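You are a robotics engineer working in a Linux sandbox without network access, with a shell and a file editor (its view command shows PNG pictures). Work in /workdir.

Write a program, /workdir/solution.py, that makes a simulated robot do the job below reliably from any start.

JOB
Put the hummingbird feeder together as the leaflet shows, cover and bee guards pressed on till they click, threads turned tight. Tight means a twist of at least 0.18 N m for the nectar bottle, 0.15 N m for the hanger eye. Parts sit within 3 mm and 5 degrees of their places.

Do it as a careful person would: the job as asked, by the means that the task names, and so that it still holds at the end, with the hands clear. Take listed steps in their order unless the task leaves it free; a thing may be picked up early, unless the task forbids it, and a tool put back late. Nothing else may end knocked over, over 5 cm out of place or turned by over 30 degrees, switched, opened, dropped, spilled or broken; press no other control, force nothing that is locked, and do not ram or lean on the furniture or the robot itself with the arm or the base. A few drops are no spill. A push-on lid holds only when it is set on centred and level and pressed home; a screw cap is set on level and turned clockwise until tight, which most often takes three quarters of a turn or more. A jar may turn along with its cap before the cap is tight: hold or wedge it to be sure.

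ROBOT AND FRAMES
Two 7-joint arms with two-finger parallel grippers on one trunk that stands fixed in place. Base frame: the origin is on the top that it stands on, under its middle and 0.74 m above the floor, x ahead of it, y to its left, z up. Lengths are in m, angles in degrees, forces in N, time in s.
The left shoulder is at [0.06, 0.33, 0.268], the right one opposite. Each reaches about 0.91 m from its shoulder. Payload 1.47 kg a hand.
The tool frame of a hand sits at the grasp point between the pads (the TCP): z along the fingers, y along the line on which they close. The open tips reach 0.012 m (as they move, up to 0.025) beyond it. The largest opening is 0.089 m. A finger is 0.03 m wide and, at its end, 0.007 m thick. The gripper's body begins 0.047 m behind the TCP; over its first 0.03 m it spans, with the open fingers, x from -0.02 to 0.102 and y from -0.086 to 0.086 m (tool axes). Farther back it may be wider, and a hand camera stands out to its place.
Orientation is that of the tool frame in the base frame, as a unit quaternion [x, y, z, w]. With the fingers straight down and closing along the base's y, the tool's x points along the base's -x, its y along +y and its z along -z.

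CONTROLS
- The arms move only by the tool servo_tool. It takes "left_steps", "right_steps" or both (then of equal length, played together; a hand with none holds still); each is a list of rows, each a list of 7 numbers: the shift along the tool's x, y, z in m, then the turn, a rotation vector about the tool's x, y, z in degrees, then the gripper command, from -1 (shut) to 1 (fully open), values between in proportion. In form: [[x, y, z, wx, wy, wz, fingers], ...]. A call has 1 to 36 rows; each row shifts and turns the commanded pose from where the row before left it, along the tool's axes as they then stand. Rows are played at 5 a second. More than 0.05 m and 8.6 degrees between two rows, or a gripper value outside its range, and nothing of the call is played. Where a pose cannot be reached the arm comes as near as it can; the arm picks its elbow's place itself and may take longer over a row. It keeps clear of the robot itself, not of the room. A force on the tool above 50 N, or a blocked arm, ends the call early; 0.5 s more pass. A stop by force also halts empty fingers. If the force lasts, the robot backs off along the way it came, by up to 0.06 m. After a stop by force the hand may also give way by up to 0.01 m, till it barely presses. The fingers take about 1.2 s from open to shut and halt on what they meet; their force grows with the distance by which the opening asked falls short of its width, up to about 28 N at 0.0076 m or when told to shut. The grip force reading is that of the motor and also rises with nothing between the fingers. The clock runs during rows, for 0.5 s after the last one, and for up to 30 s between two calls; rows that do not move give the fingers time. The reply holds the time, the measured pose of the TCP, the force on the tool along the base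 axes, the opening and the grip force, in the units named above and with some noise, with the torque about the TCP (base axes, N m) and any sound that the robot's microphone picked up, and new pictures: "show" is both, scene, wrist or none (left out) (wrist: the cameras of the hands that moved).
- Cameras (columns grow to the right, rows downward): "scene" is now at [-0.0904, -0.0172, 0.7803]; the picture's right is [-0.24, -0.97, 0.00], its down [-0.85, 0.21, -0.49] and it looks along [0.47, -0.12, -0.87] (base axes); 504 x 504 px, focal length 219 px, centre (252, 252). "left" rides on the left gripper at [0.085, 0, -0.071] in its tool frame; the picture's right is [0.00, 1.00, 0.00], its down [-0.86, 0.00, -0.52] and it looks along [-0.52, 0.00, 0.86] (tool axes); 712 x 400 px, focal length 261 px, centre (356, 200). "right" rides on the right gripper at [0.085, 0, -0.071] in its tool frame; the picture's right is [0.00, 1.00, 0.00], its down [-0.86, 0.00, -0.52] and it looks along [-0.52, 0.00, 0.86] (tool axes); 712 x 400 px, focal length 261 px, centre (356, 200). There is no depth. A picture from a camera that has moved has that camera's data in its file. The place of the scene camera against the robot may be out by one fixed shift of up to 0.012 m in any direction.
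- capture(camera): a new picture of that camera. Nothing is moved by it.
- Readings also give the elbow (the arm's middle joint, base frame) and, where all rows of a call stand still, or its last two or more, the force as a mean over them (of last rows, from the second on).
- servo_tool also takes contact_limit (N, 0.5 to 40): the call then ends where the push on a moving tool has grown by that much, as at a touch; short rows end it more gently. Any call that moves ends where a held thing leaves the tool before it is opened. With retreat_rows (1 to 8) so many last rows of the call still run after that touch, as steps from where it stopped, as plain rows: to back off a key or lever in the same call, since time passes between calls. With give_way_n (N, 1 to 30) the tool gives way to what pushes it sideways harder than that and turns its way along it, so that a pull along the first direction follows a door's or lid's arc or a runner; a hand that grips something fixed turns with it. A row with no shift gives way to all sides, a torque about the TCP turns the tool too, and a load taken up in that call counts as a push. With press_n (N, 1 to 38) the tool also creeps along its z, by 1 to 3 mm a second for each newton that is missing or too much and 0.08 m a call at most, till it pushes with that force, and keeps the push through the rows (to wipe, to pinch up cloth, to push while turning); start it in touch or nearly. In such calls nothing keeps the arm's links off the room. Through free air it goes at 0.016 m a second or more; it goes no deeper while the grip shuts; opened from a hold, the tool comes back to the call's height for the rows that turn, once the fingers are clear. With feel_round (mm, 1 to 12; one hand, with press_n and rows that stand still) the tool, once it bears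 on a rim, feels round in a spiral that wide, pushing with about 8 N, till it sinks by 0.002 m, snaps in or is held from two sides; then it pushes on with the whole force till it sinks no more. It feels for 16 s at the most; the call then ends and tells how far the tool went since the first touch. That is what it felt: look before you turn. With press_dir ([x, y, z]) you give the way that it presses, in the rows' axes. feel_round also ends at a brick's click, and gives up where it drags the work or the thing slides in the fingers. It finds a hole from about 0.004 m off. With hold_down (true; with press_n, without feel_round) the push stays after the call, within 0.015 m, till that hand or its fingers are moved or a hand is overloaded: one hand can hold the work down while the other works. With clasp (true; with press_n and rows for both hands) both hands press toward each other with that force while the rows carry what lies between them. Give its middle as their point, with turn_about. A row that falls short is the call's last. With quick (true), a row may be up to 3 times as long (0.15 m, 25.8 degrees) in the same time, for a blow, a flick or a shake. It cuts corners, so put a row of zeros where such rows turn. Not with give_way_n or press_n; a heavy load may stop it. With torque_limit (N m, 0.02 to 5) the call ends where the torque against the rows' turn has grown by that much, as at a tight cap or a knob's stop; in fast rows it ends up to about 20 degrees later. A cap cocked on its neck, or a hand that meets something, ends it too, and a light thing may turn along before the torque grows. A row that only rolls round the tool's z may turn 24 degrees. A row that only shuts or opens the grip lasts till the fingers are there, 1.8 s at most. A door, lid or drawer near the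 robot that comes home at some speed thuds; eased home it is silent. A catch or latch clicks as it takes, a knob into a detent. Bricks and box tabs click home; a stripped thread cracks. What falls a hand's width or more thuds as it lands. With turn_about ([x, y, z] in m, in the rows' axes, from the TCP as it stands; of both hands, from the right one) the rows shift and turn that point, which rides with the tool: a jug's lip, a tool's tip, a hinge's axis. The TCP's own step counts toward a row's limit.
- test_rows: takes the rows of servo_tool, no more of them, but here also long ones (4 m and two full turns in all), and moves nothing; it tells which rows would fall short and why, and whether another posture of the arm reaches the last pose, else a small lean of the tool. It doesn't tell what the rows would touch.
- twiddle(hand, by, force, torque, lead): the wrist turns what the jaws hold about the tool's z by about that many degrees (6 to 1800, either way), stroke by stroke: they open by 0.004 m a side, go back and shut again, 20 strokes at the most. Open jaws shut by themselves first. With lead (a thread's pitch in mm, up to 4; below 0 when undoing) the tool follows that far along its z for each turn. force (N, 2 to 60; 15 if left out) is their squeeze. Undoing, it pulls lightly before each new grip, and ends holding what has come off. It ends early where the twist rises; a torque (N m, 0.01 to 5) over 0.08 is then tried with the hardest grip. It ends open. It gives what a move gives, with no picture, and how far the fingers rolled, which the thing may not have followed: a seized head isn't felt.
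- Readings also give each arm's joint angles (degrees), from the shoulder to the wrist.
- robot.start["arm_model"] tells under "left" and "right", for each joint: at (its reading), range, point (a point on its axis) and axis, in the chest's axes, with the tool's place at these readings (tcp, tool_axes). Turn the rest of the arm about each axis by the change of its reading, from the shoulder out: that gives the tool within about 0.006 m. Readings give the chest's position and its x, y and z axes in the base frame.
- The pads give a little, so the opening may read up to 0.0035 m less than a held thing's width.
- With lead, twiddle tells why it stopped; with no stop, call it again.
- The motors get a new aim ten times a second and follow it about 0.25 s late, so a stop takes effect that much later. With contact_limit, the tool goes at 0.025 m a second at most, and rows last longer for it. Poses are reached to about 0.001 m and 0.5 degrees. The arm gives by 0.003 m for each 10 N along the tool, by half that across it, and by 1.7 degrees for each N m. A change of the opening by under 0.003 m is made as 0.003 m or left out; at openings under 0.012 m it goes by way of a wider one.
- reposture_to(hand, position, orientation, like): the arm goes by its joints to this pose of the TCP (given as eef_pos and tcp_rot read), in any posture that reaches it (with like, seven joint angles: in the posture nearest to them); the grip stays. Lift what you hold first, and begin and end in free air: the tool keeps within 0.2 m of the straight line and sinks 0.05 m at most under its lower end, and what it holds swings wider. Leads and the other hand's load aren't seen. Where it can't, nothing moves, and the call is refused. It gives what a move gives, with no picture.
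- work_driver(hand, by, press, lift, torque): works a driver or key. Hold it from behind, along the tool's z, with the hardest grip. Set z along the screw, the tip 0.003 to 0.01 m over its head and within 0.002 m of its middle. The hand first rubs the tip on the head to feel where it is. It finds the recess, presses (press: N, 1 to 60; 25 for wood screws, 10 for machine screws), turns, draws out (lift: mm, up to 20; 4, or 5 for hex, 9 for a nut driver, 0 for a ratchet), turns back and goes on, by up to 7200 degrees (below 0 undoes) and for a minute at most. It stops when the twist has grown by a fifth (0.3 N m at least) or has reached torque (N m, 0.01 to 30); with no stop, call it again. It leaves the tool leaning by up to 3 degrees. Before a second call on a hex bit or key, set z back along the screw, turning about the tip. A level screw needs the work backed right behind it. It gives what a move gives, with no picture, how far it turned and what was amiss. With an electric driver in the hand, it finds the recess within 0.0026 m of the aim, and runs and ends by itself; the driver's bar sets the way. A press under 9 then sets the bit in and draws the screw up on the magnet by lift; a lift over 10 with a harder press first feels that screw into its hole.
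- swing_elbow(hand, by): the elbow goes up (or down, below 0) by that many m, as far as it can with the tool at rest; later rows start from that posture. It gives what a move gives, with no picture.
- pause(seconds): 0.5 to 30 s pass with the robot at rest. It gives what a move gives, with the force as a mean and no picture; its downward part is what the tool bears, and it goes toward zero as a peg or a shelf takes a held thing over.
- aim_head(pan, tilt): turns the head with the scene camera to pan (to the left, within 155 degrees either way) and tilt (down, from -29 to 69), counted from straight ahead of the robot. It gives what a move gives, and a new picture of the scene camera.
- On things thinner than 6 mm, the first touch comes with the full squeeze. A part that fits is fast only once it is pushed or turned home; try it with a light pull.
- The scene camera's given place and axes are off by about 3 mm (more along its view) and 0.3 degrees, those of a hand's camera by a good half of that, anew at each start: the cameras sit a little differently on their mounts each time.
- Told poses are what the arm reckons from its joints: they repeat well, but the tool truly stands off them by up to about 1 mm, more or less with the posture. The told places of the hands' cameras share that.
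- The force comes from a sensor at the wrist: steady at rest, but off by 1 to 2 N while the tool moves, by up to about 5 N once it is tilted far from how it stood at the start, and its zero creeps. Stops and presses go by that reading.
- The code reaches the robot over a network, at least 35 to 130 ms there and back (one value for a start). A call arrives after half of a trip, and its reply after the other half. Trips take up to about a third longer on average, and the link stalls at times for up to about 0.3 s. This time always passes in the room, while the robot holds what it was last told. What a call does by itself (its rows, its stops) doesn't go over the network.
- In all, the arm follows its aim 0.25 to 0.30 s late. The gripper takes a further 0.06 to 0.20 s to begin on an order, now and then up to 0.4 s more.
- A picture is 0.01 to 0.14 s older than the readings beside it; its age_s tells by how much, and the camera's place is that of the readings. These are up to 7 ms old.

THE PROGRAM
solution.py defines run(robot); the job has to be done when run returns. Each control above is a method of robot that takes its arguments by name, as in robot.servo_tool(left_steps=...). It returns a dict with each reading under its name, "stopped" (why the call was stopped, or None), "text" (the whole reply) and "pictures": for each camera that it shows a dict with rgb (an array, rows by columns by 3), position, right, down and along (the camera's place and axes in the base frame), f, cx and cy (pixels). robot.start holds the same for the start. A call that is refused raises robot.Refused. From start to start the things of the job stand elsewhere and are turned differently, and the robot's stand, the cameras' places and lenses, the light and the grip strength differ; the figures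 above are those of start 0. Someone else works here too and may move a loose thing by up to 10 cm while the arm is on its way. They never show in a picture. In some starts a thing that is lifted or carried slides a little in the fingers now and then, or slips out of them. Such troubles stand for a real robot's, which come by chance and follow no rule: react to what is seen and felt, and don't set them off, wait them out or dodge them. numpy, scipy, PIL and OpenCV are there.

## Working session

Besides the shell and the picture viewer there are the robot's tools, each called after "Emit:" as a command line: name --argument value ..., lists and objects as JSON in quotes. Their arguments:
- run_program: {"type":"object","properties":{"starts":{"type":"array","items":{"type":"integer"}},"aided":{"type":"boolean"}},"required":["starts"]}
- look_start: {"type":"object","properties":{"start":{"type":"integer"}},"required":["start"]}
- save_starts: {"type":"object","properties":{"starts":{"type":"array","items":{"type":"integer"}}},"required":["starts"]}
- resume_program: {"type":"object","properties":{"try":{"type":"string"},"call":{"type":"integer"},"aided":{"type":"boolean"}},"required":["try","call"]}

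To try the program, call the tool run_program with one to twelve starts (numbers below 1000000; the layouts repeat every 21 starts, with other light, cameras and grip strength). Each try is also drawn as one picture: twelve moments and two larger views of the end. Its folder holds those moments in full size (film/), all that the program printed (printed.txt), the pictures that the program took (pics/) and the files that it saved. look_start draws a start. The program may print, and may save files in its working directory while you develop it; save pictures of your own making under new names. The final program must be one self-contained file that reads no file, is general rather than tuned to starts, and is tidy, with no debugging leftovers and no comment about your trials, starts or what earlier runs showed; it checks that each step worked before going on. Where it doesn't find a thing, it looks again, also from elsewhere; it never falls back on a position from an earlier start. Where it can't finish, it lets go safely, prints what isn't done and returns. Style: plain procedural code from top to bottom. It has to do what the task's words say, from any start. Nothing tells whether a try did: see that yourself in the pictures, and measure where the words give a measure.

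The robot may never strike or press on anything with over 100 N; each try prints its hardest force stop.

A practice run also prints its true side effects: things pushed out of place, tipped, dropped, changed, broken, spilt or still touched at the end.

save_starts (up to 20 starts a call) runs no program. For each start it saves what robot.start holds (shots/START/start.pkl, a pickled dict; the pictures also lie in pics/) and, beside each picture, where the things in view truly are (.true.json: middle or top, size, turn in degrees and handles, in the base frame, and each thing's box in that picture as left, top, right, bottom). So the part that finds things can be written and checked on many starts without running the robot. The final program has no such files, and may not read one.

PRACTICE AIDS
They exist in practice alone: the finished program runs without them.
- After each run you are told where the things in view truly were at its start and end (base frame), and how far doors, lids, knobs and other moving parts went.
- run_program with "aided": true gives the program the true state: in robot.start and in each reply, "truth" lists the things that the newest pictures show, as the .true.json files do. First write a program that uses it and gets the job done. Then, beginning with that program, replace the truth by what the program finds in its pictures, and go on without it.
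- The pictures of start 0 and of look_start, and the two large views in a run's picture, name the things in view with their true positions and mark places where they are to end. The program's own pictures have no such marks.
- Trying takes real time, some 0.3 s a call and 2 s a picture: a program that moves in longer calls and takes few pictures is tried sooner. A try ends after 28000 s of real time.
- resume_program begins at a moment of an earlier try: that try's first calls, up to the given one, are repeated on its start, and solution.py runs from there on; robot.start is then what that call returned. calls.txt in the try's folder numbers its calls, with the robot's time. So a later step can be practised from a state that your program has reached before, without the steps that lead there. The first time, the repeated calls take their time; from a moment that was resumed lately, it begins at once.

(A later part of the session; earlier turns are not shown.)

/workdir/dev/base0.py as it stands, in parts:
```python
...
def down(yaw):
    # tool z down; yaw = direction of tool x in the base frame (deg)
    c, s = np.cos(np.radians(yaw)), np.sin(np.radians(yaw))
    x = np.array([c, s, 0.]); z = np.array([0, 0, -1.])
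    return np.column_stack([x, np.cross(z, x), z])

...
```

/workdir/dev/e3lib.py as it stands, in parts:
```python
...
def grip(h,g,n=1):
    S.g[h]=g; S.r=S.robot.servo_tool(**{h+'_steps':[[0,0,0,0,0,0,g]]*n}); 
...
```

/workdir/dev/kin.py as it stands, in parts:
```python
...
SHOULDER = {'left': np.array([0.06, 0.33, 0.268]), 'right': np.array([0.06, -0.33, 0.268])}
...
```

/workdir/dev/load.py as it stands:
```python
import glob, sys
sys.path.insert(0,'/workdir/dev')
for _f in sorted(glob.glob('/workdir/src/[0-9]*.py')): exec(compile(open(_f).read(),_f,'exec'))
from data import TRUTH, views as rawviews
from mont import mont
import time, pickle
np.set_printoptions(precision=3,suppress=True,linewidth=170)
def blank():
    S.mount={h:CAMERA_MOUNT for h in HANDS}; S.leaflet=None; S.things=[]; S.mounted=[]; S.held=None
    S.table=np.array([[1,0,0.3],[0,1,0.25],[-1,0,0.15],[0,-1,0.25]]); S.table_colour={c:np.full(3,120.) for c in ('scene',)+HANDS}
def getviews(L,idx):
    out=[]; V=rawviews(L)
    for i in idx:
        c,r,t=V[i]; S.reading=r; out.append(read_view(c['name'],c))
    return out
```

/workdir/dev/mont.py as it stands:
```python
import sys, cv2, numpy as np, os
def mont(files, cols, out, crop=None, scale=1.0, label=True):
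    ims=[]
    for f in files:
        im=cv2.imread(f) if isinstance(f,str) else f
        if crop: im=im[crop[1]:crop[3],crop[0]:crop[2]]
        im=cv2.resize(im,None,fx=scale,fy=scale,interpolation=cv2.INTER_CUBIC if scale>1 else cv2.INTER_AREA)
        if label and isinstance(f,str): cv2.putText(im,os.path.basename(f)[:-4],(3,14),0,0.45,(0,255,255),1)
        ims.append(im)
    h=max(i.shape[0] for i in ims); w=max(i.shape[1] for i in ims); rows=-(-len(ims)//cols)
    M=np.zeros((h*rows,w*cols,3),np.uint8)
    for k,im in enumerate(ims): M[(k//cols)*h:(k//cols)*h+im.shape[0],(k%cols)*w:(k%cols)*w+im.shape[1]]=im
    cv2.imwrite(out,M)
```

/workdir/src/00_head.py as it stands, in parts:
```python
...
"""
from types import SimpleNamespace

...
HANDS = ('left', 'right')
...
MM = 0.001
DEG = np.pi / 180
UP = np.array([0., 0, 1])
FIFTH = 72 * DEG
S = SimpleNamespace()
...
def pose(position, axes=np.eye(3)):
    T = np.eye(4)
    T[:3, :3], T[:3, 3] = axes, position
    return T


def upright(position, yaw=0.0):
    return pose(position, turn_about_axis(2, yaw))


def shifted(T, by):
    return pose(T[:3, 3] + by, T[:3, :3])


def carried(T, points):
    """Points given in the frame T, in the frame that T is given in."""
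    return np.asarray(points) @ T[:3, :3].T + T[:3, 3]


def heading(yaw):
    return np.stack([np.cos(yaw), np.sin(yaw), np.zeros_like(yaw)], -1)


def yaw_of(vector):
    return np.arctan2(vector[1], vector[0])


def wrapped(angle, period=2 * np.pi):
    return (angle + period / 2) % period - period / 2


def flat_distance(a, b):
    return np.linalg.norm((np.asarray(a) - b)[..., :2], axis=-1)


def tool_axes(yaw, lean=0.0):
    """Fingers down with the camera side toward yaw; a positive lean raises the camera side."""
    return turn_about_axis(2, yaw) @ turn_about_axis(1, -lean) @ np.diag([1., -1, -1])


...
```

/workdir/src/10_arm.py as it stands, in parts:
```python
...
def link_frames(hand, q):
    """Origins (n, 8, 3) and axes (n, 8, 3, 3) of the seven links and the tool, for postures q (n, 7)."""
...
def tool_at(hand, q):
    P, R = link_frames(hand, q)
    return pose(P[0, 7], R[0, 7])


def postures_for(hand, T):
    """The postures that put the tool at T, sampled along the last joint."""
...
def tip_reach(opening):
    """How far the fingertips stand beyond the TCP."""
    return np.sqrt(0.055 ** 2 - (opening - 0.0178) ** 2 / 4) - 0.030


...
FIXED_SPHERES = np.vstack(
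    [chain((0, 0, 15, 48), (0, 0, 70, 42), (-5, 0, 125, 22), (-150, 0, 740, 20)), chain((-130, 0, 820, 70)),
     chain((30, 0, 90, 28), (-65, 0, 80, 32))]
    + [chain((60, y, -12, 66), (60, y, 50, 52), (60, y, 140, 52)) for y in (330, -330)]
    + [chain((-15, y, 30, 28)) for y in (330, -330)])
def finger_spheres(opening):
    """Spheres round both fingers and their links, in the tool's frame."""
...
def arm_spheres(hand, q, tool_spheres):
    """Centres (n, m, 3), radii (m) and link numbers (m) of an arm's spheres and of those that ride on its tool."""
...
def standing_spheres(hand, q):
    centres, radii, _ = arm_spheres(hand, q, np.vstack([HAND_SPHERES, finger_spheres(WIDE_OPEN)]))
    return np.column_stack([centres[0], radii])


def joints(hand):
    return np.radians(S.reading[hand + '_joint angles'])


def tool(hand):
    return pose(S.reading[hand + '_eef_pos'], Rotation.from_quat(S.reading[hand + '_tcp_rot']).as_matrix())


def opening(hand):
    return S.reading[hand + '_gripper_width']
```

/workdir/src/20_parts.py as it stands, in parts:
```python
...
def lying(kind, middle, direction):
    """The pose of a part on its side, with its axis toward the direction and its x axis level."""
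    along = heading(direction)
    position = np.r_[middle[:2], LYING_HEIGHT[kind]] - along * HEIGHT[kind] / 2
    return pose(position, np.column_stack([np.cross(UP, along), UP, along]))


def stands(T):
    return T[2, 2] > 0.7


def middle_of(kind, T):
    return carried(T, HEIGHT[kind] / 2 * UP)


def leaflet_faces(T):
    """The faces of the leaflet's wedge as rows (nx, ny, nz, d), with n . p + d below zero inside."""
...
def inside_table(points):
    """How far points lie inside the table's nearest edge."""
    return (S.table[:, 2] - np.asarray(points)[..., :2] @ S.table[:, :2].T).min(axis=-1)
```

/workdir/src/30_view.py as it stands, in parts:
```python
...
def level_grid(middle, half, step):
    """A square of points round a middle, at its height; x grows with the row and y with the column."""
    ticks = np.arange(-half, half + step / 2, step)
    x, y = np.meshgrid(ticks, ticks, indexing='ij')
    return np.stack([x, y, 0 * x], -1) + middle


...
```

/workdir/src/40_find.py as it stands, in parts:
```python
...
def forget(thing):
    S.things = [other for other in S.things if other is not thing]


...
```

```bash
cd /workdir; cat > src/50_space.py <<'E'
# ---------------------------------------------------------------- free space and paths

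WALL_GAP = 0.06
TRAVEL_FLOOR = 0.06


def hand_shape(width, load=None):
    """The spheres that ride on a tool: gripper, fingers at an opening, and a part that is held."""
    spheres = [HAND_SPHERES, finger_spheres(width)]
    if load is not None:
        points = carried(load.pose, np.vstack(SOLIDS[load.kind])[::4])
        spheres.append(np.column_stack([points, np.full(len(points), 1e-4)]))
    return np.vstack(spheres)


def load_of(hand):
    return S.held if S.held is not None and S.held.hand == hand else None


def shape_now(hand):
    return hand_shape(opening(hand), load_of(hand))


def posts(skip=()):
    """The things on the table as upright cylinders (x, y, radius, top)."""
    found = [np.array([9., 9, 0, 0])]
    for thing in S.things:
        kind, T = thing.kind, thing.pose
        if any(thing is other for other in skip):
            continue
        if not stands(T):
            found += [np.r_[carried(T, z * UP)[:2], RADIUS[kind], 2 * LYING_HEIGHT[kind]]
                      for z in np.linspace(0.1, 0.9, 5) * HEIGHT[kind]]
            continue
        for piece, place in [(kind, np.eye(4))] + (S.mounted if kind == 'basin' else []):
            x, y, z = (T @ place)[:3, 3]
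            found.append(np.array([x, y, RADIUS[piece], z + HEIGHT[piece]]))
    return np.array(found)


def sphere_gaps(centres, radii, spheres):
    """The least gap between each set of spheres (n, m) and some other spheres."""
    a, b = centres.astype(np.float32), spheres[:, :3].astype(np.float32)
    squared = (a ** 2).sum(axis=-1)[..., None] - 2 * a @ b.T + (b ** 2).sum(axis=-1)
    return ((np.sqrt(np.maximum(squared, 0)) - spheres[:, 3].astype(np.float32)).min(axis=-1) - radii).min(axis=-1)


def clearance(hand, q, shape, skip=(), travelling=False, others=None):
    """How much room each posture leaves beyond the safety margins; below zero it must not be taken."""
    centres, radii, link = arm_spheres(hand, q, shape)
    moving, outer, on_tool = link > 0, link > 3, link == 7
    walls = (S.walls - centres[:, moving, :2] @ S.table[:, :2].T).min(axis=-1) - radii[moving]
    faces = leaflet_faces(S.leaflet)
    leaflet = (centres[:, moving] @ faces[:, :3].T + faces[:, 3]).max(axis=-1) - radii[moving] - 0.015
    floor = centres[..., 2] - radii - (TRAVEL_FLOOR if travelling else np.where(radii > 0.01, 0.004, -0.03))
    x, y, radius, top = posts(skip).T
    beside = np.hypot(centres[:, outer, :1] - x, centres[:, outer, 1:2] - y) - radius
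    things = np.hypot(np.maximum(beside, 0), np.maximum(centres[:, outer, 2:] - top, 0)).min(axis=-1) - radii[outer]
    own_base = flat_distance(FIXED_SPHERES[:, :2], SHOULDER[hand][:2]) < 0.1
    upper_arm = np.linalg.norm(centres[:, on_tool, None] - centres[:, None, link < 3], axis=-1) - radii[link < 3]
    gaps = [walls.min(axis=1), leaflet.min(axis=1), floor.min(axis=1),
            things.min(axis=1) - (0.015 if travelling else 0.003),
            (upper_arm.min(axis=-1) - radii[on_tool]).min(axis=1) - 0.01,
            sphere_gaps(centres[:, moving], radii[moving], FIXED_SPHERES[~own_base]) - 0.012,
            sphere_gaps(centres[:, outer], radii[outer], FIXED_SPHERES[own_base]) - 0.01]
    if others is not None:
        gaps.append(sphere_gaps(centres, radii, others) - 0.03)
    return np.min(gaps, axis=0)


def strain(q):
    """How awkward postures are: near a joint's stop, stretched out, or twisted out of the upright plane."""
    room = np.minimum(q - JOINT_MIN, JOINT_MAX - q).min(axis=-1)
    return (np.where((room < 6 * DEG) | (q[..., 3] < 34 * DEG), np.inf, 0) + 3 * np.maximum(0.35 - room, 0)
            + 2 * np.maximum(1.0 - q[..., 3], 0) + 3 * np.maximum(0.35 - np.abs(q[..., 5]), 0)
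            + 0.3 * q[..., 2] ** 2 + 0.2 * q[..., 4] ** 2)


def poses_between(A, B, step, turn):
    """Evenly spaced poses after A up to B."""
    rotation = Rotation.from_matrix(A[:3, :3].T @ B[:3, :3]).as_rotvec()
    n = int(max(np.linalg.norm(B[:3, 3] - A[:3, 3]) / step, np.linalg.norm(rotation) / turn) - 1e-6) + 1
    return [pose(A[:3, 3] + (B[:3, 3] - A[:3, 3]) * k / n, A[:3, :3] @ Rotation.from_rotvec(rotation * k / n).as_matrix())
            for k in range(1, n + 1)]


def track(hand, q, stops):
    """The postures (n, steps, 7) that postures q at the first stop pass through as the tool visits the others."""
    passed = [q]
    for A, B in zip(stops, stops[1:]):
        for T in poses_between(A, B, 0.06, 31 * DEG):
            family = np.vstack([postures_for(hand, T), np.full(7, 99.)])
            apart = np.linalg.norm(passed[-1][:, None] - family, axis=-1)
            passed.append(np.where(apart.min(axis=1)[:, None] < 1, family[apart.argmin(axis=1)], 99))
    return np.stack(passed, axis=1)


def plan_visit(hand, stops, shape, skip=(), start=None):
    """The best way through a list of tool poses: its cost and its postures, or None."""
    if np.linalg.norm(np.array(stops)[:, :3, 3] - SHOULDER[hand], axis=1).max() > 0.93:
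        return None
    if start is None:
        family = postures_for(hand, stops[0])
        family = family[np.argsort(strain(family))][:(strain(family) < 4).sum()]
        elbows = np.round(link_frames(hand, family)[0][:, 3] / 0.06) if len(family) else np.zeros((0, 3))
        arrivals = family[np.sort(np.unique(elbows, axis=0, return_index=True)[1])[:6]]
    else:
        arrivals = start[None]
    if not len(arrivals):
        return None
    ways = track(hand, arrivals, stops)
    costs = strain(ways[:, start is not None:]).max(axis=1)
    for k in np.argsort(costs)[:np.isfinite(costs).sum()]:
        room = clearance(hand, ways[k], shape, skip)
        if start is not None:
            room = room[1:] - min(room[0], 0)
        if room.min() >= 0:
            return SimpleNamespace(hand=hand, stops=stops, postures=ways[k], cost=costs[k] + 40 * max(0.025 - room.min(), 0))
    return None


def upright_postures(hand):
    """Postures all round the shoulder with the arm in an upright plane and the fingers down."""
    found = []
    for reach in (0.2, 0.28, 0.37, 0.48, 0.6):
        for z in (0.12, 0.18, 0.26, 0.36, 0.47):
            family = postures_for(hand, pose(SHOULDER[hand] * [1, 1, 0] + [reach, 0, z], tool_axes(0)))
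            family = family[(np.abs(family[:, [0, 2, 4, 6]]).max(axis=1) < 0.02) & np.isfinite(strain(family))]
            found += [q + np.eye(7)[0] * swing * DEG for q in family[:1] for swing in range(-168, 169, 14)]
    return np.array(found)


def with_rolls(postures, rolls):
    return np.vstack([np.column_stack([postures[:, :6], np.full(len(postures), roll)]) for roll in rolls])


def joint_line(a, b, step=0.04):
    return np.linspace(a, b, 2 + int(np.abs((b - a) * [1.3, 1.3, 1, 1, 0.5, 0.5, 0.4]).max() / step))


def find_path(hand, start, goal, shape, others=None, step_limit=900):
    """Postures from start to goal between which the joints may move evenly, or None.

    With a part in the hand the path keeps low and over the table."""
    laden = load_of(hand) is not None

    def room(q):
        gaps = clearance(hand, q, shape, travelling=True, others=others)
        return np.minimum(gaps, inside_table(link_frames(hand, q)[0][:, 7]) - 0.02) if laden else gaps

    ends = np.array([start, goal])
    allowance = np.minimum(room(ends), 0) - 0.003
    if room(joint_line(start, goal)).min() >= allowance.max():
        return [start, goal]
    lifts = [track(hand, q[None], [tool_at(hand, q), shifted(tool_at(hand, q), 0.24 * UP)])[0, 1:] for q in ends]
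    rolls = np.unique(np.round([start[6], goal[6], (start[6] + goal[6]) / 2], 1).tolist() + [0])
    nodes = np.vstack(lifts + [with_rolls(S.upright[hand], rolls)])
    nodes = nodes[np.isfinite(strain(nodes))]
    nodes = np.vstack([ends, nodes[np.concatenate([room(part) for part in np.array_split(nodes, 16)]) >= 0]])
    allowance = np.r_[allowance, np.zeros(len(nodes) - 2)]
    heights = link_frames(hand, nodes)[0][:, 7, 2]

    def cost_from(k):
        apart = np.abs(nodes - nodes[k])
        return 0.5 + apart.max(axis=1) + 0.2 * apart.sum(axis=1) + (6 if laden else 1) * heights

    ahead, spent, parent, offers = cost_from(1), {0: 0}, {}, {0: cost_from(0)}
    ahead[1] = 0
    best = offers[0].copy()
    best[0] = np.inf
    for _ in range(step_limit):
        k = int((best + 1.3 * ahead).argmin())
        if not np.isfinite(best[k]):
            return None
        source = min(offers, key=lambda j: offers[j][k])
        if room(joint_line(nodes[source], nodes[k])).min() < min(allowance[source], allowance[k]):
            offers[source][k] = np.inf
            best[k] = min(offer[k] for offer in offers.values())
            continue
        spent[k], parent[k] = best[k], source
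        if k == 1:
            path = [1]
            while path[-1]:
                path.append(parent[path[-1]])
            return list(nodes[path[::-1]])
        offers[k] = spent[k] + cost_from(k)
        best = np.minimum(best, offers[k])
        best[list(spent)] = np.inf
    return None


def hops(hand, a, b):
    """An even joint motion cut into pieces along which the tool neither sags nor swings wide."""
    line = link_frames(hand, np.linspace(a, b, 13))[0][:, 7]
    run = line[-1] - line[0]
    along = np.clip((line - line[0]) @ run / (run @ run + 1e-9), 0, 1)
    swing = np.linalg.norm(line - line[0] - along[:, None] * run, axis=1).max()
    if swing < 0.12 and line[:, 2].min() > min(line[0, 2], line[-1, 2]) - 0.02 and np.abs(b - a).max() < 170 * DEG:
        return [b]
    return hops(hand, a, (a + b) / 2) + hops(hand, (a + b) / 2, b)


E
cat > src/55_grips.py <<'E'
# ---------------------------------------------------------------- how each part is gripped and where it goes

# Opening to approach with, width when held, height of the fingertips and of the middle of the grip, all in mm.
GRIPS = {'basin': (18, 3.5, 12, 24), 'ring': (18, 7.3, 2, 5), 'cover': (58, 48.7, 19, 28), 'flower': (42, 28.8, 1.6, 5),
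         'guard': (30, 16, 3.5, 7), 'bottle': (74, 51.2, 102, 113), 'moat': (68, 53.5, 4, 9), 'eye': (40, 4.8, 32, 42)}
LYING_GRIPS = {'bottle': (86, 52, 12, 26), 'eye': (44, 22, 4, 11), 'guard': (34, 16, 2.5, 8)}
ALONG_LYING = {'bottle': (0.085, 0.11, 0.06), 'eye': (0.0185,), 'guard': (0.008,)}
PAD_HALF = 15.5 * MM

# Height above the table of a part's underside where it first meets the feeder, and where it ends.
ENTRY = {'ring': 0.034, 'cover': 0.034, 'flower': 0.0555, 'guard': 0.0555, 'bottle': 0.0585, 'moat': 0.189, 'eye': 0.189}
SEAT = {'ring': 0.008, 'cover': 0.0225, 'flower': 0.038, 'guard': 0.046, 'bottle': 0.038, 'moat': 0.173, 'eye': 0.177}


def grip_numbers(kind, T):
    return np.array((GRIPS if stands(T) else LYING_GRIPS)[kind]) * MM


def grip_pose(kind, T, point, yaw, lean):
    """The tool pose at which the pads close on a part at a point of the table, with their lowest corner off it."""
    _, width, tips, middle = grip_numbers(kind, T)
    R = tool_axes(yaw, lean)
    if lean == 0:
        return pose(np.r_[point[:2], tips + tip_reach(width)], R)
    side = np.sign(lean)
    ahead = min((middle - tips) / np.tan(2 * abs(lean)), PAD_HALF * np.cos(lean))
    corner = np.r_[point[:2], tips] - side * ahead * heading(yaw)
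    return pose(corner - R @ [-side * PAD_HALF, 0, tip_reach(width)], R)


def grip_options(kind, T, leans):
    """Tool poses at which a part can be gripped, each with a cost."""
    options = []
    if stands(T):
        own = yaw_of(T[:3, 0])
        if kind in ('ring', 'basin'):
            for k, off, flip in np.ndindex(5, 3, 2):
                angle = own + FIFTH * (k + 0.5) + (off - 1) * 14 * DEG
                point = T[:3, 3] + (0.0875 if kind == 'ring' else 0.0583) * heading(angle)
                options.append((point, angle + np.pi * (flip - 0.5), 0.2 * abs(off - 1)))
        else:
            count = {'flower': 10, 'eye': 2}.get(kind, 12)
            options = [(T[:3, 3], own + (kind == 'flower') * np.pi / 2 + k * 2 * np.pi / count, 0) for k in range(count)]
    else:
        for (rank, along), flip, skew in product(enumerate(ALONG_LYING[kind]), (0, np.pi), (0, -20, 20, -35, 35)):
            options.append((carried(T, along * UP), yaw_of(T[:3, 2]) + flip + skew * DEG, 0.3 * rank + abs(skew) / 12))
    return [SimpleNamespace(tool=grip_pose(kind, T, point, yaw, lean * DEG), cost=cost + abs(lean) / 50 * stands(T))
            for point, yaw, cost in options for lean in leans]


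def look_pose(axes, target, distance, floor=0.09):
    """The tool pose that shows a target well above the fingers in the hand's picture."""
    T = pose(target - axes @ (CAMERA_MOUNT[:3, 3] + distance * np.array([-np.sin(0.38), 0, np.cos(0.38)])), axes)
    return shifted(T, max(floor - T[2, 3], 0) * UP)


def raised(T, height):
    return shifted(T, max(height - T[2, 3], 0) * UP)


def pick_stops(kind, T, grip):
    """Where the tool looks at a part, where it stands over it, and where it grips it."""
    size = RADIUS[kind] if stands(T) else HEIGHT[kind] / 2
    top = carried(T, HEIGHT[kind] * UP) if stands(T) else middle_of(kind, T)
    over = shifted(grip, max(top[2] + 0.055 - grip[2, 3], 0.04) * UP)
    return [look_pose(grip[:3, :3], top, 0.15 + size, over[2, 3] + 0.025), over, grip]


def lift_pose(kind, T, grip):
    return shifted(grip, (0.11 if kind in ('ring', 'basin') else 0.075) * UP)


def plan_pick(hand, thing, grip, start=None):
    stops = pick_stops(thing.kind, thing.pose, grip)
    shape = hand_shape(grip_numbers(thing.kind, thing.pose)[0])
    if start is not None:
        stops = [tool(hand)] + stops
    return plan_visit(hand, stops + [lift_pose(thing.kind, thing.pose, grip)], shape, [thing], start)


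def load_for(hand, thing, grip):
    """A part as it will sit in the hand: the closing fingers bring it to their middle and square to their pads."""
    T = np.linalg.inv(grip) @ thing.pose
    if not stands(thing.pose):
        level = grip[:3, 1] * [1, 1, 0]
        direction = np.cross(level, UP) * np.sign(np.cross(level, UP) @ thing.pose[:3, 2])
        point = carried(thing.pose, UP * np.clip((grip[:3, 3] - thing.pose[:3, 3]) @ level / (
            thing.pose[:3, 2] @ level + 1e-9), 0, HEIGHT[thing.kind]))
        turn = upright(point, wrapped(yaw_of(direction) - yaw_of(thing.pose[:3, 2]))) @ pose(-point)
        T = np.linalg.inv(grip) @ turn @ thing.pose
    if thing.kind not in ('ring', 'basin', 'flower'):
        T[1, 3] = 0
    return SimpleNamespace(hand=hand, kind=thing.kind, pose=T, width=grip_numbers(thing.kind, thing.pose)[1])


def seat_options(kind, feeder, port):
    """Poses in which a part may end on the feeder, each with a cost."""
    if kind in ('flower', 'guard'):
        place = feeder @ upright(PORT_CIRCLE * heading(port * FIFTH) + SEAT[kind] * UP, port * FIFTH)
        turns = np.arange(0, 360, 72 if kind == 'flower' else 12)
    else:
        place = feeder @ pose(SEAT[kind] * UP)
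        turns = np.arange(0, 360, 72 if kind == 'cover' else 24)
    return [place @ upright([0, 0, 0], turn * DEG) for turn in turns]


def feeder_look(load, seat):
    """The tool pose that shows the place of a held part without the part hiding it."""
    axes = (seat @ np.linalg.inv(load.pose))[:3, :3]
    target = np.r_[seat[:2, 3], ENTRY[load.kind]]
    aside = {'ring': (0.04, -0.08 * np.sign(load.pose[1, 3]), 0.13), 'cover': (0.035, 0.14, 0.13),
             'bottle': (0.035, 0.09, 0.16)}.get(load.kind)
    if aside is None:
        return [look_pose(axes, target, 0.165 if load.kind == 'eye' else 0.15)]
    return [pose(target - axes @ (np.array(aside) * [1, side, 1]), axes) for side in (1, -1)[:1 + (load.kind != 'ring')]]


def plan_mounting(load, feeder, port, start=None):
    """The cheapest visit to the feeder that puts a held part in its place, or None."""
    plans = []
    for seat in seat_options(load.kind, feeder.pose, port):
        end = seat @ np.linalg.inv(load.pose)
        if load.kind in ('flower', 'guard') and abs(end[:3, 1] @ (seat - feeder.pose)[:3, 3]) > 0.37 * PORT_CIRCLE:
            continue
        for look in feeder_look(load, seat):
            stops = [look, shifted(end, (ENTRY[load.kind] - SEAT[load.kind] + 0.03) * UP), end]
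            if load.kind in ('bottle', 'eye'):
                stops += [end @ upright([0, 0, 0], turn * DEG) for turn in (100, 200)]
            plan = plan_visit(load.hand, stops, hand_shape(load.width + 0.02, load), [feeder])
            if plan:
                plan.seat, plan.cost = seat, plan.cost + (0 if start is None else effort(start, plan))
                plans.append(plan)
    return min(plans, key=lambda plan: plan.cost, default=None)


def effort(start, plan):
    return 0.1 * np.abs(plan.postures[0] - start).max()


E
sed -i 's/^from types import SimpleNamespace/from itertools import product\nfrom types import SimpleNamespace/; /dijkstra/d' src/00_head.py
cat >> dev/load.py <<'E'
def world(L):
    ROOM=pickle.load(open('/workdir/tmp/room.pkl','rb')); blank(); S.table,S.leaflet=ROOM[L]; S.reading=rawviews(L)[8][1]
    for t in TRUTH[L]:
        k=t['kind']; y=t['yaw']*DEG
        if k=='leaflet': S.leaflet=upright(np.r_[t['p'][:2],0],y); continue
        T=lying(k,t['p'],y-(np.pi/2 if k=='eye' else np.pi)) if k in('eye','bottle') else upright(np.r_[t['p'][:2],0],y+{'flower':54,'ring':90,'cover':90}.get(k,0)*DEG)
        S.things.append(SimpleNamespace(kind=k,pose=T,trust=100,misses=0))
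    sp=np.vstack([standing_spheres(h,joints(h)) for h in HANDS])
    S.walls=np.maximum(S.table[:,2]+WALL_GAP,(sp[:,:2]@S.table[:,:2].T+sp[:,3:]).max(0)+0.005)
    S.upright={h:upright_postures(h) for h in HANDS}
E
cat > dev/t_feas.py <<'E'
exec(open('/workdir/dev/load.py').read())
for L in range(21):
    world(L); t0=time.time(); s=''
    feeder=[t for t in S.things if t.kind=='basin'][0]
    for kind in ('ring','cover','flower','guard','bottle','moat','eye'):
        T=upright([0.4,0,0]); th=SimpleNamespace(kind=kind,pose=T); g=grip_options(kind,T,[0])[2 if kind=='ring' else 0].tool
        r=[]
        for h in HANDS:
            ps=[plan_mounting(load_for(h,th,g),feeder,p) for p in range(5 if kind in('flower','guard') else 1)]
            r.append('%.1f'%max(p.cost for p in ps) if all(ps) else '-%d-'%sum(p is not None for p in ps))
        s+=' %s %s'%(kind[:2],'/'.join(r))
        for t in [t for t in S.things if t.kind==kind]:
            if stands(t.pose):
                ok=[any(plan_pick(h,t,g.tool) for g in grip_options(kind,t.pose,[0])) for h in HANDS]
                if not any(o and '-' not in x for o,x in zip(ok,r)): s+=' [%s %s]'%(t.pose[:2,3].round(2),'relay' if any(ok) else 'lean')
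    print(L,(S.walls-S.table[:,2]).round(2),s,'%.0fs'%(time.time()-t0))
E
python dev/t_feas.py
```

```text
0 [0.06 0.06 0.06 0.09]  ri 0.7/0.0 co 0.9/0.0 [[ 0.77 -0.24] lean] fl -3-/0.0 [[ 0.16 -0.23] relay] [[ 0.26 -0.38] lean] gu -4-/0.0 [[ 0.93 -0.3 ] lean] bo 0.8/0.1 mo 1.1/0.0 ey -0-/0.5 1s
1 [0.06 0.06 0.06 0.06]  ri 0.0/0.4 co 0.0/0.1 fl 0.0/0.5 gu 0.0/0.5 bo 0.0/0.1 mo 0.0/0.0 ey 0.1/0.1 1s
2 [0.06 0.12 0.06 0.06]  ri 0.0/0.0 co 0.2/0.0 fl 0.2/0.0 [[0.8  0.06] lean] gu 0.0/0.0 bo 0.0/0.2 mo 0.0/0.1 [[0.88 0.19] lean] ey 0.0/0.7 1s
3 [0.06 0.06 0.2  0.06]  ri -0-/0.6 co -0-/-0- [[ 0.47 -0.27] relay] fl -0-/-3- [[-0.02 -0.2 ] relay] [[ 0.06 -0.21] relay] [[ 0.17 -0.24] relay] [[ 0.13 -0.05] relay] [[ 0.31 -0.35] relay] gu -0-/-3- [[ 0.6  -0.33] relay] [[ 0.62 -0.38] relay] [[ 0.51 -0.48] relay] [[ 0.35 -0.51] relay] [[ 0.41 -0.5 ] relay] bo -0-/0.5 mo -0-/0.2 ey -0-/0.1 1s
4 [0.08 0.06 0.06 0.06]  ri 0.4/0.4 co 0.0/0.0 fl 0.0/0.0 gu 0.0/0.6 [[ 0.07 -0.05] lean] bo 0.0/0.0 mo 0.0/0.0 ey 0.1/0.0 2s
5 [0.06 0.06 0.06 0.06]  ri 0.0/0.0 co 0.0/0.0 fl 0.0/0.0 [[ 0.8  -0.26] lean] [[ 0.79 -0.34] lean] gu 0.0/0.0 bo 0.0/0.0 mo 0.0/0.0 [[ 0.78 -0.49] lean] ey 0.0/0.0 1s
6 [0.06 0.06 0.06 0.06]  ri 0.0/0.0 co 0.0/0.0 fl 0.0/0.4 [[ 0.8  -0.39] lean] gu 0.0/0.4 [[0.07 0.04] lean] bo 0.0/0.1 mo 0.0/0.0 ey 0.1/0.0 1s
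7 [0.12 0.06 0.06 0.06]  ri 0.9/0.9 co 0.0/0.0 fl 0.3/0.0 gu 0.0/0.0 [[ 0.07 -0.07] lean] bo 0.1/0.0 mo 0.0/0.0 ey 0.0/0.0 2s
8 [0.06 0.17 0.06 0.06]  ri 0.3/0.2 co 0.0/0.0 fl 0.0/0.0 [[0.81 0.21] lean] gu 0.2/0.0 bo 0.1/0.0 mo 0.0/0.0 [[0.86 0.29] lean] ey 0.1/0.0 1s
9 [0.06 0.14 0.06 0.06]  ri 0.0/0.0 co 0.6/0.0 fl 0.4/0.0 [[0.76 0.12] lean] [[0.76 0.06] lean] gu 0.6/0.0 bo 0.0/0.0 mo 0.0/0.0 ey 0.0/0.1 1s
10 [0.06 0.18 0.06 0.06]  ri 0.1/0.0 co 0.0/0.0 fl 0.3/0.0 [[0.79 0.22] lean] gu 0.2/0.0 bo 0.1/0.0 mo 0.0/0.0 ey 0.1/0.0 1s
11 [0.06 0.06 0.06 0.12]  ri 0.5/0.0 co 0.6/0.0 fl -3-/0.0 [[ 0.2  -0.25] relay] gu -4-/0.1 bo 0.5/0.5 mo 0.5/0.0 ey 1.0/0.0 1s
12 [0.06 0.06 0.06 0.06]  ri 0.6/0.0 co 1.5/0.0 [[0.24 0.37] lean] fl -3-/0.1 gu 1.9/0.0 [[0.08 0.43] lean] bo 0.5/0.0 mo 0.2/0.0 ey 0.1/0.1 1s
13 [0.06 0.06 0.06 0.06]  ri 0.9/0.9 co 0.0/0.1 fl 0.0/0.2 gu 0.0/0.1 bo 0.1/0.1 mo 0.0/0.0 ey 0.1/0.1 1s
14 [0.06 0.06 0.06 0.06]  ri 0.7/0.7 co 0.0/0.0 fl 0.0/0.0 gu 0.0/0.0 bo 0.0/0.0 mo 0.0/0.0 ey 0.0/0.0 1s
15 [0.08 0.06 0.06 0.06]  ri 0.0/0.3 co 0.0/0.2 fl 0.0/0.6 gu 0.0/0.6 [[0.04 0.07] lean] bo 0.0/0.1 mo 0.0/0.0 ey 0.1/0.0 2s
16 [0.14 0.06 0.06 0.06]  ri 0.1/0.8 co 0.0/1.0 fl 0.0/-3- [[ 0.27 -0.66] relay] [[ 0.13 -0.66] relay] [[ 0.33 -0.48] relay] gu 0.0/-4- bo 0.1/0.3 mo 0.0/0.0 ey 0.1/0.1 2s
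17 [0.15 0.06 0.06 0.06]  ri 0.0/0.0 co 0.0/0.0 fl 0.0/0.0 [[ 0.81 -0.27] lean] gu 0.0/0.0 bo 0.0/0.0 mo 0.0/0.0 ey 0.1/0.0 1s
18 [0.06 0.06 0.06 0.06]  ri 0.3/0.3 co 0.0/0.0 fl 0.0/0.4 gu 0.0/0.0 bo 0.0/0.1 mo 0.0/0.0 [[ 0.77 -0.26] lean] ey 0.1/0.1 1s
19 [0.06 0.06 0.06 0.06]  ri 0.1/0.1 co 0.0/0.0 fl 0.0/0.0 gu 0.0/0.1 bo 0.0/0.1 mo 0.0/0.0 ey 0.1/0.0 1s
20 [0.06 0.06 0.06 0.06]  ri 0.3/0.4 co 0.0/0.0 fl 0.0/0.4 [[ 0.62 -0.12] lean] gu 0.0/0.4 [[0.1  0.22] lean] bo 0.0/0.1 mo 0.0/0.0 ey 0.0/0.0 2s
```

```bash
cd /workdir; python - <<'E'
s=open('src/10_arm.py').read()
s=s.replace("(60, y, 140, 52)) for y","(60, y, 140, 52), (60, y, 268, 66)) for y")
open('src/10_arm.py','w').write(s)
s=open('src/55_grips.py').read()
s=s.rstrip('\n')+'''


def serving_costs(kind, feeder, ports):
    """For each hand that can put this kind of part on the feeder, the cost and the port of its best way."""
    sample_part = SimpleNamespace(kind=kind, pose=np.eye(4))
    grip = grip_options(kind, sample_part.pose, [0])[2 * (kind == 'ring')].tool
    costs = {}
    for hand, port in product(HANDS, ports):
        plan = None if hand in costs else plan_mounting(load_for(hand, sample_part, grip), feeder, port)
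        if plan:
            costs[hand] = plan.cost
    return costs


def pick_plans(thing, hands, leans):
    """The ways to pick a thing up, cheapest first; hands gives each hand's extra cost."""
    plans = []
    for hand, option in product(hands, grip_options(thing.kind, thing.pose, leans)):
        plan = plan_pick(hand, thing, option.tool)
        if plan:
            plan.cost += option.cost + hands[hand] + effort(joints(hand), plan) + 0.4 * (hand != S.last_hand)
            plan.load = load_for(hand, thing, option.tool)
            plans.append(plan)
    return sorted(plans, key=lambda plan: plan.cost)


def free_spots(size, near, hands, skip):
    """Clear places on the table, well within reach of one of the hands and not far from a point, best first."""
    grid = level_grid(np.zeros(3), 1.0, 0.025).reshape(-1, 3)
    x, y, radius, _ = posts(skip).T
    faces = leaflet_faces(S.leaflet)
    room = np.min([(np.hypot(grid[:, :1] - x, grid[:, 1:2] - y) - radius).min(axis=1),
                   (grid @ faces[:, :3].T + faces[:, 3]).max(axis=1) - 0.04, inside_table(grid) - 0.05,
                   flat_distance(grid[:, None], FIXED_SPHERES[FIXED_SPHERES[:, 2] < 0.3, :3]).min(axis=1) - 0.13], 0)
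    reach = np.min([np.abs(flat_distance(grid, SHOULDER[hand]) - 0.47) for hand in hands], axis=0)
    cost = 10 * np.maximum(reach - 0.1, 0) + 15 * np.maximum(size + 0.07 - room, 0) + flat_distance(grid, near)
    spots = []
    for k in np.argsort(cost):
        if room[k] > size + 0.015 and len(spots) < 14 and all(flat_distance(grid[k], p) > 0.06 for p in spots):
            spots.append(grid[k])
    return spots


def plan_setting_down(load, near, takers, skip=(), erect=True):
    """A visit that sets a held part on a free place: upright, where one of the takers can grip it from above."""
    kind = load.kind
    size = 0.11 if kind == 'basin' else max(RADIUS[kind], 0.03) if erect else HEIGHT[kind] / 2
    for spot in free_spots(size, near, takers, skip):
        plans = []
        for yaw in np.arange(0, 360, 24) * DEG:
            place = upright(spot, yaw) if erect else lying(kind, spot, yaw)
            end = place @ np.linalg.inv(load.pose)
            stops = [shifted(end, 0.085 * UP), end, shifted(end, 0.12 * UP)]
            plan = plan_visit(load.hand, stops, hand_shape(load.width + 0.02, load), skip)
            if plan:
                plan.place, plan.cost = place, plan.cost + effort(joints(load.hand), plan)
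                plans.append(plan)
        for plan in sorted(plans, key=lambda plan: plan.cost)[:3]:
            if suits(SimpleNamespace(kind=kind, pose=plan.place), takers, skip):
                return plan
    return None


def suits(thing, takers, skip):
    """Whether work could go on with a thing if it stood there, in place of those to skip."""
    things = S.things
    S.things = [other for other in things if not any(other is old for old in skip)] + [thing]
    if thing.kind == 'basin':
        good = workable(thing)
    else:
        good = any(plan_pick(hand, thing, option.tool) for hand in takers
                   for option in grip_options(thing.kind, thing.pose, [0 if stands(thing.pose) else 45]))
    S.things = things
    return good


def workable(feeder):
    """Whether every step can be done with ease on a basin at this place."""
    return all(min(serving_costs(kind, feeder, [port]).values(), default=9) < 1.5
               for kind in SEAT for port in range(5 if kind == 'flower' else 1))


def plan_moving(thing, takers):
    """A way to pick up a thing that has to be stood up or brought nearer before it can be mounted, or None."""
    leans = (0, 15, 30, 45, -20) if stands(thing.pose) else (45, 57, 30, 15, 0, -20, -33)
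    plans = pick_plans(thing, {hand: 0.2 * (hand not in takers) for hand in HANDS}, leans)
    for erect in (True, False)[:2 - stands(thing.pose)]:
        tried = set()
        for plan in plans:
            manner = plan.hand, round(plan.load.pose[2, 2], 1), round(plan.load.pose[0, 2], 1)
            if manner not in tried and (not erect or plan.load.pose[2, 2] < -0.2):
                tried.add(manner)
                if plan_setting_down(plan.load, thing.pose[:3, 3], takers, [thing], erect):
                    return plan
    return None


'''
s=s.replace("the cost and the port of its best way","what that costs")
open('src/55_grips.py','w').write(s)
E
cat > dev/t_feas2.py <<'E'
exec(open('/workdir/dev/load.py').read())
for L in (map(int,sys.argv[1].split(',')) if len(sys.argv)>1 else range(21)):
    world(L); t0=time.time(); s=''; S.last_hand='right'
    feeder=[t for t in S.things if t.kind=='basin'][0]
    def shift(t,takers):
        global s
        p=plan_moving(t,takers)
        if not p: s+=' FAIL-%s%s'%(t.kind,t.pose[:2,3].round(2)); return
        er=p.load.pose[2,2]<-0.2
        d=plan_setting_down(p.load,t.pose[:3,3],takers,[t],er) or plan_setting_down(p.load,t.pose[:3,3],takers,[t],False)
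        lean=np.degrees(np.arcsin(p.stops[2][2,0]))
        s+=' %s:%s%.0f c%.1f/%.1f%s'%(t.kind[:2],p.hand[0],lean,p.cost,d.cost,'' if stands(d.place) else ' LYING'); t.pose=d.place
    if not workable(feeder): shift(feeder,HANDS)
    for kind in ('ring','cover','flower','guard','bottle','moat','eye'):
        for n,t in enumerate([t for t in S.things if t.kind==kind]):
            takers=serving_costs(kind,feeder,range(n,5) if kind in('flower','guard') else [0])
            for k in range(3):
                if stands(t.pose) and pick_plans(t,takers,[0]): break
                shift(t,takers)
                if 'FAIL' in s[-25:]: break
            forget(t)
        if kind in ('ring','cover','bottle'): S.mounted.append((kind,pose(SEAT[kind]*UP)))
    print(L,s,'%.0fs'%(time.time()-t0),flush=True)
E
python dev/t_feas2.py
```

```text
0  co:r15 c0.5/0.2 fl:r-20 c0.9/0.3 FAIL-guard[ 0.93 -0.3 ] bo:l15 c1.1/1.5 ey:r-33 c0.6/1.1 7s
1  bo:r15 c1.1/1.6 ey:r-20 c0.3/1.1 7s
2  fl:l30 c1.3/0.2 bo:r15 c0.2/1.5 mo:l45 c1.8/0.2 ey:l-33 c1.0/0.4 LYING ey:r-20 c0.2/1.1 7sTraceback (most recent call last):
  File "/workdir/dev/t_feas2.py", line 19, in <module>
    shift(t,takers)
    ~~~~~^^^^^^^^^^
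  File "/workdir/dev/t_feas2.py", line 7, in shift
    p=plan_moving(t,takers)
  File "/workdir/src/55_grips.py", line 230, in plan_moving
    if plan_setting_down(plan.load, thing.pose[:3, 3], takers, [thing], erect):
       ~~~~~~~~~~~~~~~~~^^^^^^^^^^^^^^^^^^^^^^^^^^^^^^^^^^^^^^^^^^^^^^^^^^^^^^
  File "/workdir/src/55_grips.py", line 185, in plan_setting_down
    for spot in free_spots(size, near, takers, skip):
                ~~~~~~~~~~^^^^^^^^^^^^^^^^^^^^^^^^^^
  File "/workdir/src/55_grips.py", line 172, in free_spots
    reach = np.min([np.abs(flat_distance(grid, SHOULDER[hand]) - 0.47) for hand in hands], axis=0)
    return _wrapreduction(a, np.minimum, 'min', axis, None, out,
                          keepdims=keepdims, initial=initial, where=where)
    return ufunc.reduce(obj, axis, dtype, out, **passkwargs)
           ~~~~~~~~~~~~^^^^^^^^^^^^^^^^^^^^^^^^^^^^^^^^^^^^^
ValueError: zero-size array to reduction operation minimum which has no identity
```

```bash
cd /workdir; python - <<'E'
s=open('src/50_space.py').read()
s=s.replace('''    floor = centres[..., 2] - radii - (TRAVEL_FLOOR if travelling else np.where(radii > 0.01, 0.004, -0.03))
''','''    above = centres[..., 2] - radii
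    floor = above - TRAVEL_FLOOR if travelling else np.where(radii > 0.01, above - 0.004, 20 * (above + 0.0015))
''')
open('src/50_space.py','w').write(s)
s=open('src/55_grips.py').read()
s=s.replace("'eye': (0.0185,)","'eye': (0.0225, 0.025)")
s=s.replace("(0, 15, 30, 45, -20) if stands(thing.pose) else (45, 57, 30, 15, 0, -20, -33)","(0, 15, 30, 45, 58, 70, -20) if stands(thing.pose) else (45, 57, 66, 30, 15, 0, -33)")
s=s.replace("cost=cost + abs(lean) / 50 * stands(T))","cost=cost + abs(lean - best) / 50)")
s=s.replace("    options = []\n    if stands(T):\n        own","    options, best = [], 0 if stands(T) else 45\n    if stands(T):\n        own")
open('src/55_grips.py','w').write(s)
s=open('dev/t_feas2.py').read()
s=s.replace("            for k in range(3):","            if not takers: s+=' NOTAKER '+kind+str(feeder.pose[:2,3]); break\n            for k in range(3):")
open('dev/t_feas2.py','w').write(s)
E
python dev/t_feas2.py 0,1,2,3,4,5,6,7,8,9,10 > tmp/a.txt & python dev/t_feas2.py 11,12,13,14,15,16,17,18,19,20 > tmp/b.txt; wait; cat tmp/a.txt tmp/b.txt
```

```text
0  co:r15 c0.5/0.2 fl:r-20 c0.9/0.3 gu:r58 c2.7/1.6 bo:l15 c1.7/1.5 ey:r-33 c2.1/0.9 9s
1  bo:r15 c1.7/1.6 ey:r-33 c2.0/0.7 12s
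2  fl:l30 c1.3/0.2 bo:r45 c0.6/0.3 mo:l45 c1.8/0.2 ey:l30 c1.5/0.3 LYING ey:l-33 c3.3/1.3 13s
3  FAIL-basin[ 0.21 -0.46] NOTAKER cover[ 0.213 -0.46 ] fl:l-20 c1.6/0.2 bo:r45 c0.6/0.2 LYING bo:r45 c0.7/0.2 ey:r-33 c1.9/0.6 15s
4  gu:l45 c2.3/0.6 bo:r0 c2.0/0.6 LYING bo:l45 c1.0/0.3 ey:r-33 c1.9/0.6 15s
5  fl:r15 c0.5/0.1 fl:r15 c0.5/0.1 bo:l30 c1.2/0.3 mo:r15 c0.5/0.1 ey:r57 c0.9/0.5 14s
6  fl:r15 c1.3/0.1 FAIL-guard[0.07 0.04] bo:l15 c1.3/1.2 ey:r66 c3.5/0.2 14s
7  gu:l-20 c1.7/0.3 bo:l30 c4.3/1.3 ey:l57 c1.6/0.5 18s
8  fl:l-20 c1.0/0.2 bo:l15 c1.4/1.2 mo:l30 c1.3/0.1 ey:r57 c1.1/0.4 11s
9  fl:l15 c1.1/0.1 fl:r30 c1.0/0.1 bo:r45 c0.8/0.4 ey:r57 c1.2/0.4 9s
10  fl:l15 c0.9/0.1 bo:r30 c3.6/0.5 ey:r-33 c2.3/1.0 12s
11  fl:l0 c0.9/0.1 bo:r57 c3.3/0.3 ey:r-33 c2.4/0.8 8s
12  co:r15 c0.4/0.2 gu:l58 c2.9/0.5 bo:l15 c2.1/1.1 ey:r57 c3.9/0.4 11s
13  FAIL-flower[ 0.48 -0.02] bo:r30 c1.0/0.4 ey:r45 c0.5/0.2 LYING ey:r-33 c2.0/0.6 13s
14  bo:l45 c0.9/0.2 ey:r57 c1.1/0.4 11s
15  FAIL-guard[0.04 0.07] bo:r15 c1.3/1.5 ey:r57 c1.4/0.4 13s
16  fl:l30 c2.0/0.4 bo:r15 c4.8/1.4 ey:l57 c3.8/0.4 14s
17  fl:r58 c2.9/1.1 bo:l30 c2.4/0.2 ey:r-33 c2.1/0.6 14s
18  bo:r45 c1.5/0.4 mo:r15 c0.4/0.1 ey:r15 c0.8/0.1 LYING ey:r57 c1.9/0.4 16s
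19  bo:r30 c0.7/0.5 ey:r57 c0.8/0.4 11s
20  fl:r-20 c0.9/0.2 gu:r-20 c1.6/0.2 bo:r45 c0.7/0.2 ey:r-33 c2.1/0.7 16s
```

```bash
cd /workdir; python - <<'E'
s=open('src/50_space.py').read()
s=s.replace("    return np.min(gaps, axis=0)\n","    S.gaps = np.array(gaps)  # dev\n    return np.min(gaps, axis=0)\n")
open('src/50_space.py','w').write(s)
E
cat > dev/t_why.py <<'E'
exec(open('/workdir/dev/load.py').read())
NAMES='wall leaflet floor things upper fixed ownbase'.split()
def why(L,kind,p,leans,top=6):
    world(L); S.last_hand='right'
    t=min([t for t in S.things if t.kind==kind],key=lambda t:flat_distance(t.pose[:3,3],np.r_[p,0])); out=[]
    for k in ('ring','cover','flower','guard','bottle','moat'):
        if k==kind or kind=='basin': break
        S.things=[a for a in S.things if a.kind!=k]; S.mounted+=[(k,pose(SEAT[k]*UP))]
    for h in HANDS:
        for o in grip_options(kind,t.pose,leans):
            stops=pick_stops(kind,t.pose,o.tool); fam=postures_for(h,stops[0]); fam=fam[strain(fam)<4][::6]
            if not len(fam): continue
            W=track(h,fam,stops); c=strain(W).max(1); best=None
            for w,cc in zip(W,c):
                if cc<9:
                    r=clearance(h,w,hand_shape(grip_numbers(kind,t.pose)[0]),[t]); i,j=np.unravel_index(S.gaps.argmin(),S.gaps.shape)
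                    if best is None or r.min()>best[0]: best=(r.min(),h,round(np.degrees(yaw_of(o.tool[:3,0]))),round(np.degrees(np.arcsin(o.tool[2,0]))),NAMES[i],'%d/%d'%(j,len(w)),round(cc,1),round(o.cost,1))
            if best: out.append(best)
    print(L,kind,t.pose[:2,3],np.degrees(yaw_of(t.pose[:3,2])).round())
    for b in sorted(out,reverse=True)[:top]: print('  %.3f'%b[0],*b[1:])
if __name__=='__main__':
    Ls=(0,15,30,45,58,70,-20,-33)
    why(6,'guard',(0.07,0.04),Ls); why(15,'guard',(0.04,0.07),Ls); why(13,'flower',(0.48,-0.02),Ls); why(3,'basin',(0.2,-0.4),(0,))
    for L in (7,16,11): why(L,'bottle',(0,0),(45,57,66,30,15,0,-33))
E
python dev/t_why.py
```

```text
6 guard [0.067 0.035] 0.0
  -0.000 right -134 70 fixed 3/4 0.5 1.4
  -0.004 right -134 58 fixed 3/4 0.4 1.2
  -0.004 left -134 58 fixed 3/4 2.2 1.2
  -0.005 right -164 70 fixed 2/4 0.7 1.4
  -0.005 left -164 70 fixed 2/4 0.7 1.4
  -0.005 right -164 58 fixed 2/4 0.5 1.2
15 guard [0.043 0.066] 0.0
  -0.002 right -133 45 fixed 3/4 0.3 0.9
  -0.002 left -133 45 fixed 3/4 1.7 0.9
  -0.006 right -43 70 fixed 3/4 1.3 1.4
  -0.006 right 47 -20 fixed 2/3 0.3 0.4
  -0.006 left 47 -20 fixed 2/3 3.8 0.4
  -0.008 left -43 70 floor 3/4 1.3 1.4
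13 flower [ 0.479 -0.019] 0.0
  -0.001 left 45 15 things 2/3 2.0 0.3
  -0.001 right 45 15 things 2/3 0.9 0.3
  -0.003 right 45 30 things 3/4 1.6 0.6
  -0.003 left 45 30 things 3/4 0.2 0.6
  -0.007 left 45 0 things 2/3 2.6 0.0
  -0.007 left -135 0 things 2/3 1.9 0.0
3 basin [ 0.213 -0.46 ] 0.0
  0.033 right -143 0 floor 3/4 0.6 0.2
  0.033 right -79 0 floor 3/4 2.6 0.2
  0.033 right -129 0 floor 3/4 0.6 0.0
  0.033 right 37 0 floor 3/4 3.0 0.2
  0.033 right -115 0 floor 3/4 1.1 0.2
  0.033 right 51 0 floor 3/4 2.1 0.0
7 bottle [0.325 0.062] -130.0
  0.027 right 85 -33 things 3/4 0.5 5.1
  0.027 left 85 -33 things 3/4 1.4 5.1
  0.027 right -95 30 things 3/4 1.3 3.8
  0.027 left -95 30 things 3/4 0.6 3.8
  0.025 left -95 15 things 3/4 0.4 4.1
  0.025 right -95 15 things 3/4 1.5 4.1
16 bottle [0.249 0.183] 156.0
  0.044 right -169 15 floor 3/4 0.0 4.1
  0.044 right 176 15 floor 3/4 0.2 2.9
  0.044 left 176 15 floor 3/4 2.3 2.9
  0.044 left -169 15 floor 3/4 2.4 4.1
  0.043 left -169 15 ownbase 2/4 2.8 3.5
  0.043 right 176 30 floor 3/4 2.0 2.6
11 bottle [0.885 0.008] -102.0
  0.038 right 43 45 floor 3/4 0.6 2.9
  0.038 right 43 45 floor 3/4 0.6 3.2
  0.032 right 43 57 floor 3/4 1.6 3.5
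  0.032 right 43 57 floor 3/4 1.1 3.2
  0.032 right 43 57 floor 3/4 1.5 3.8
  0.032 right 58 57 floor 3/4 1.9 2.2
```

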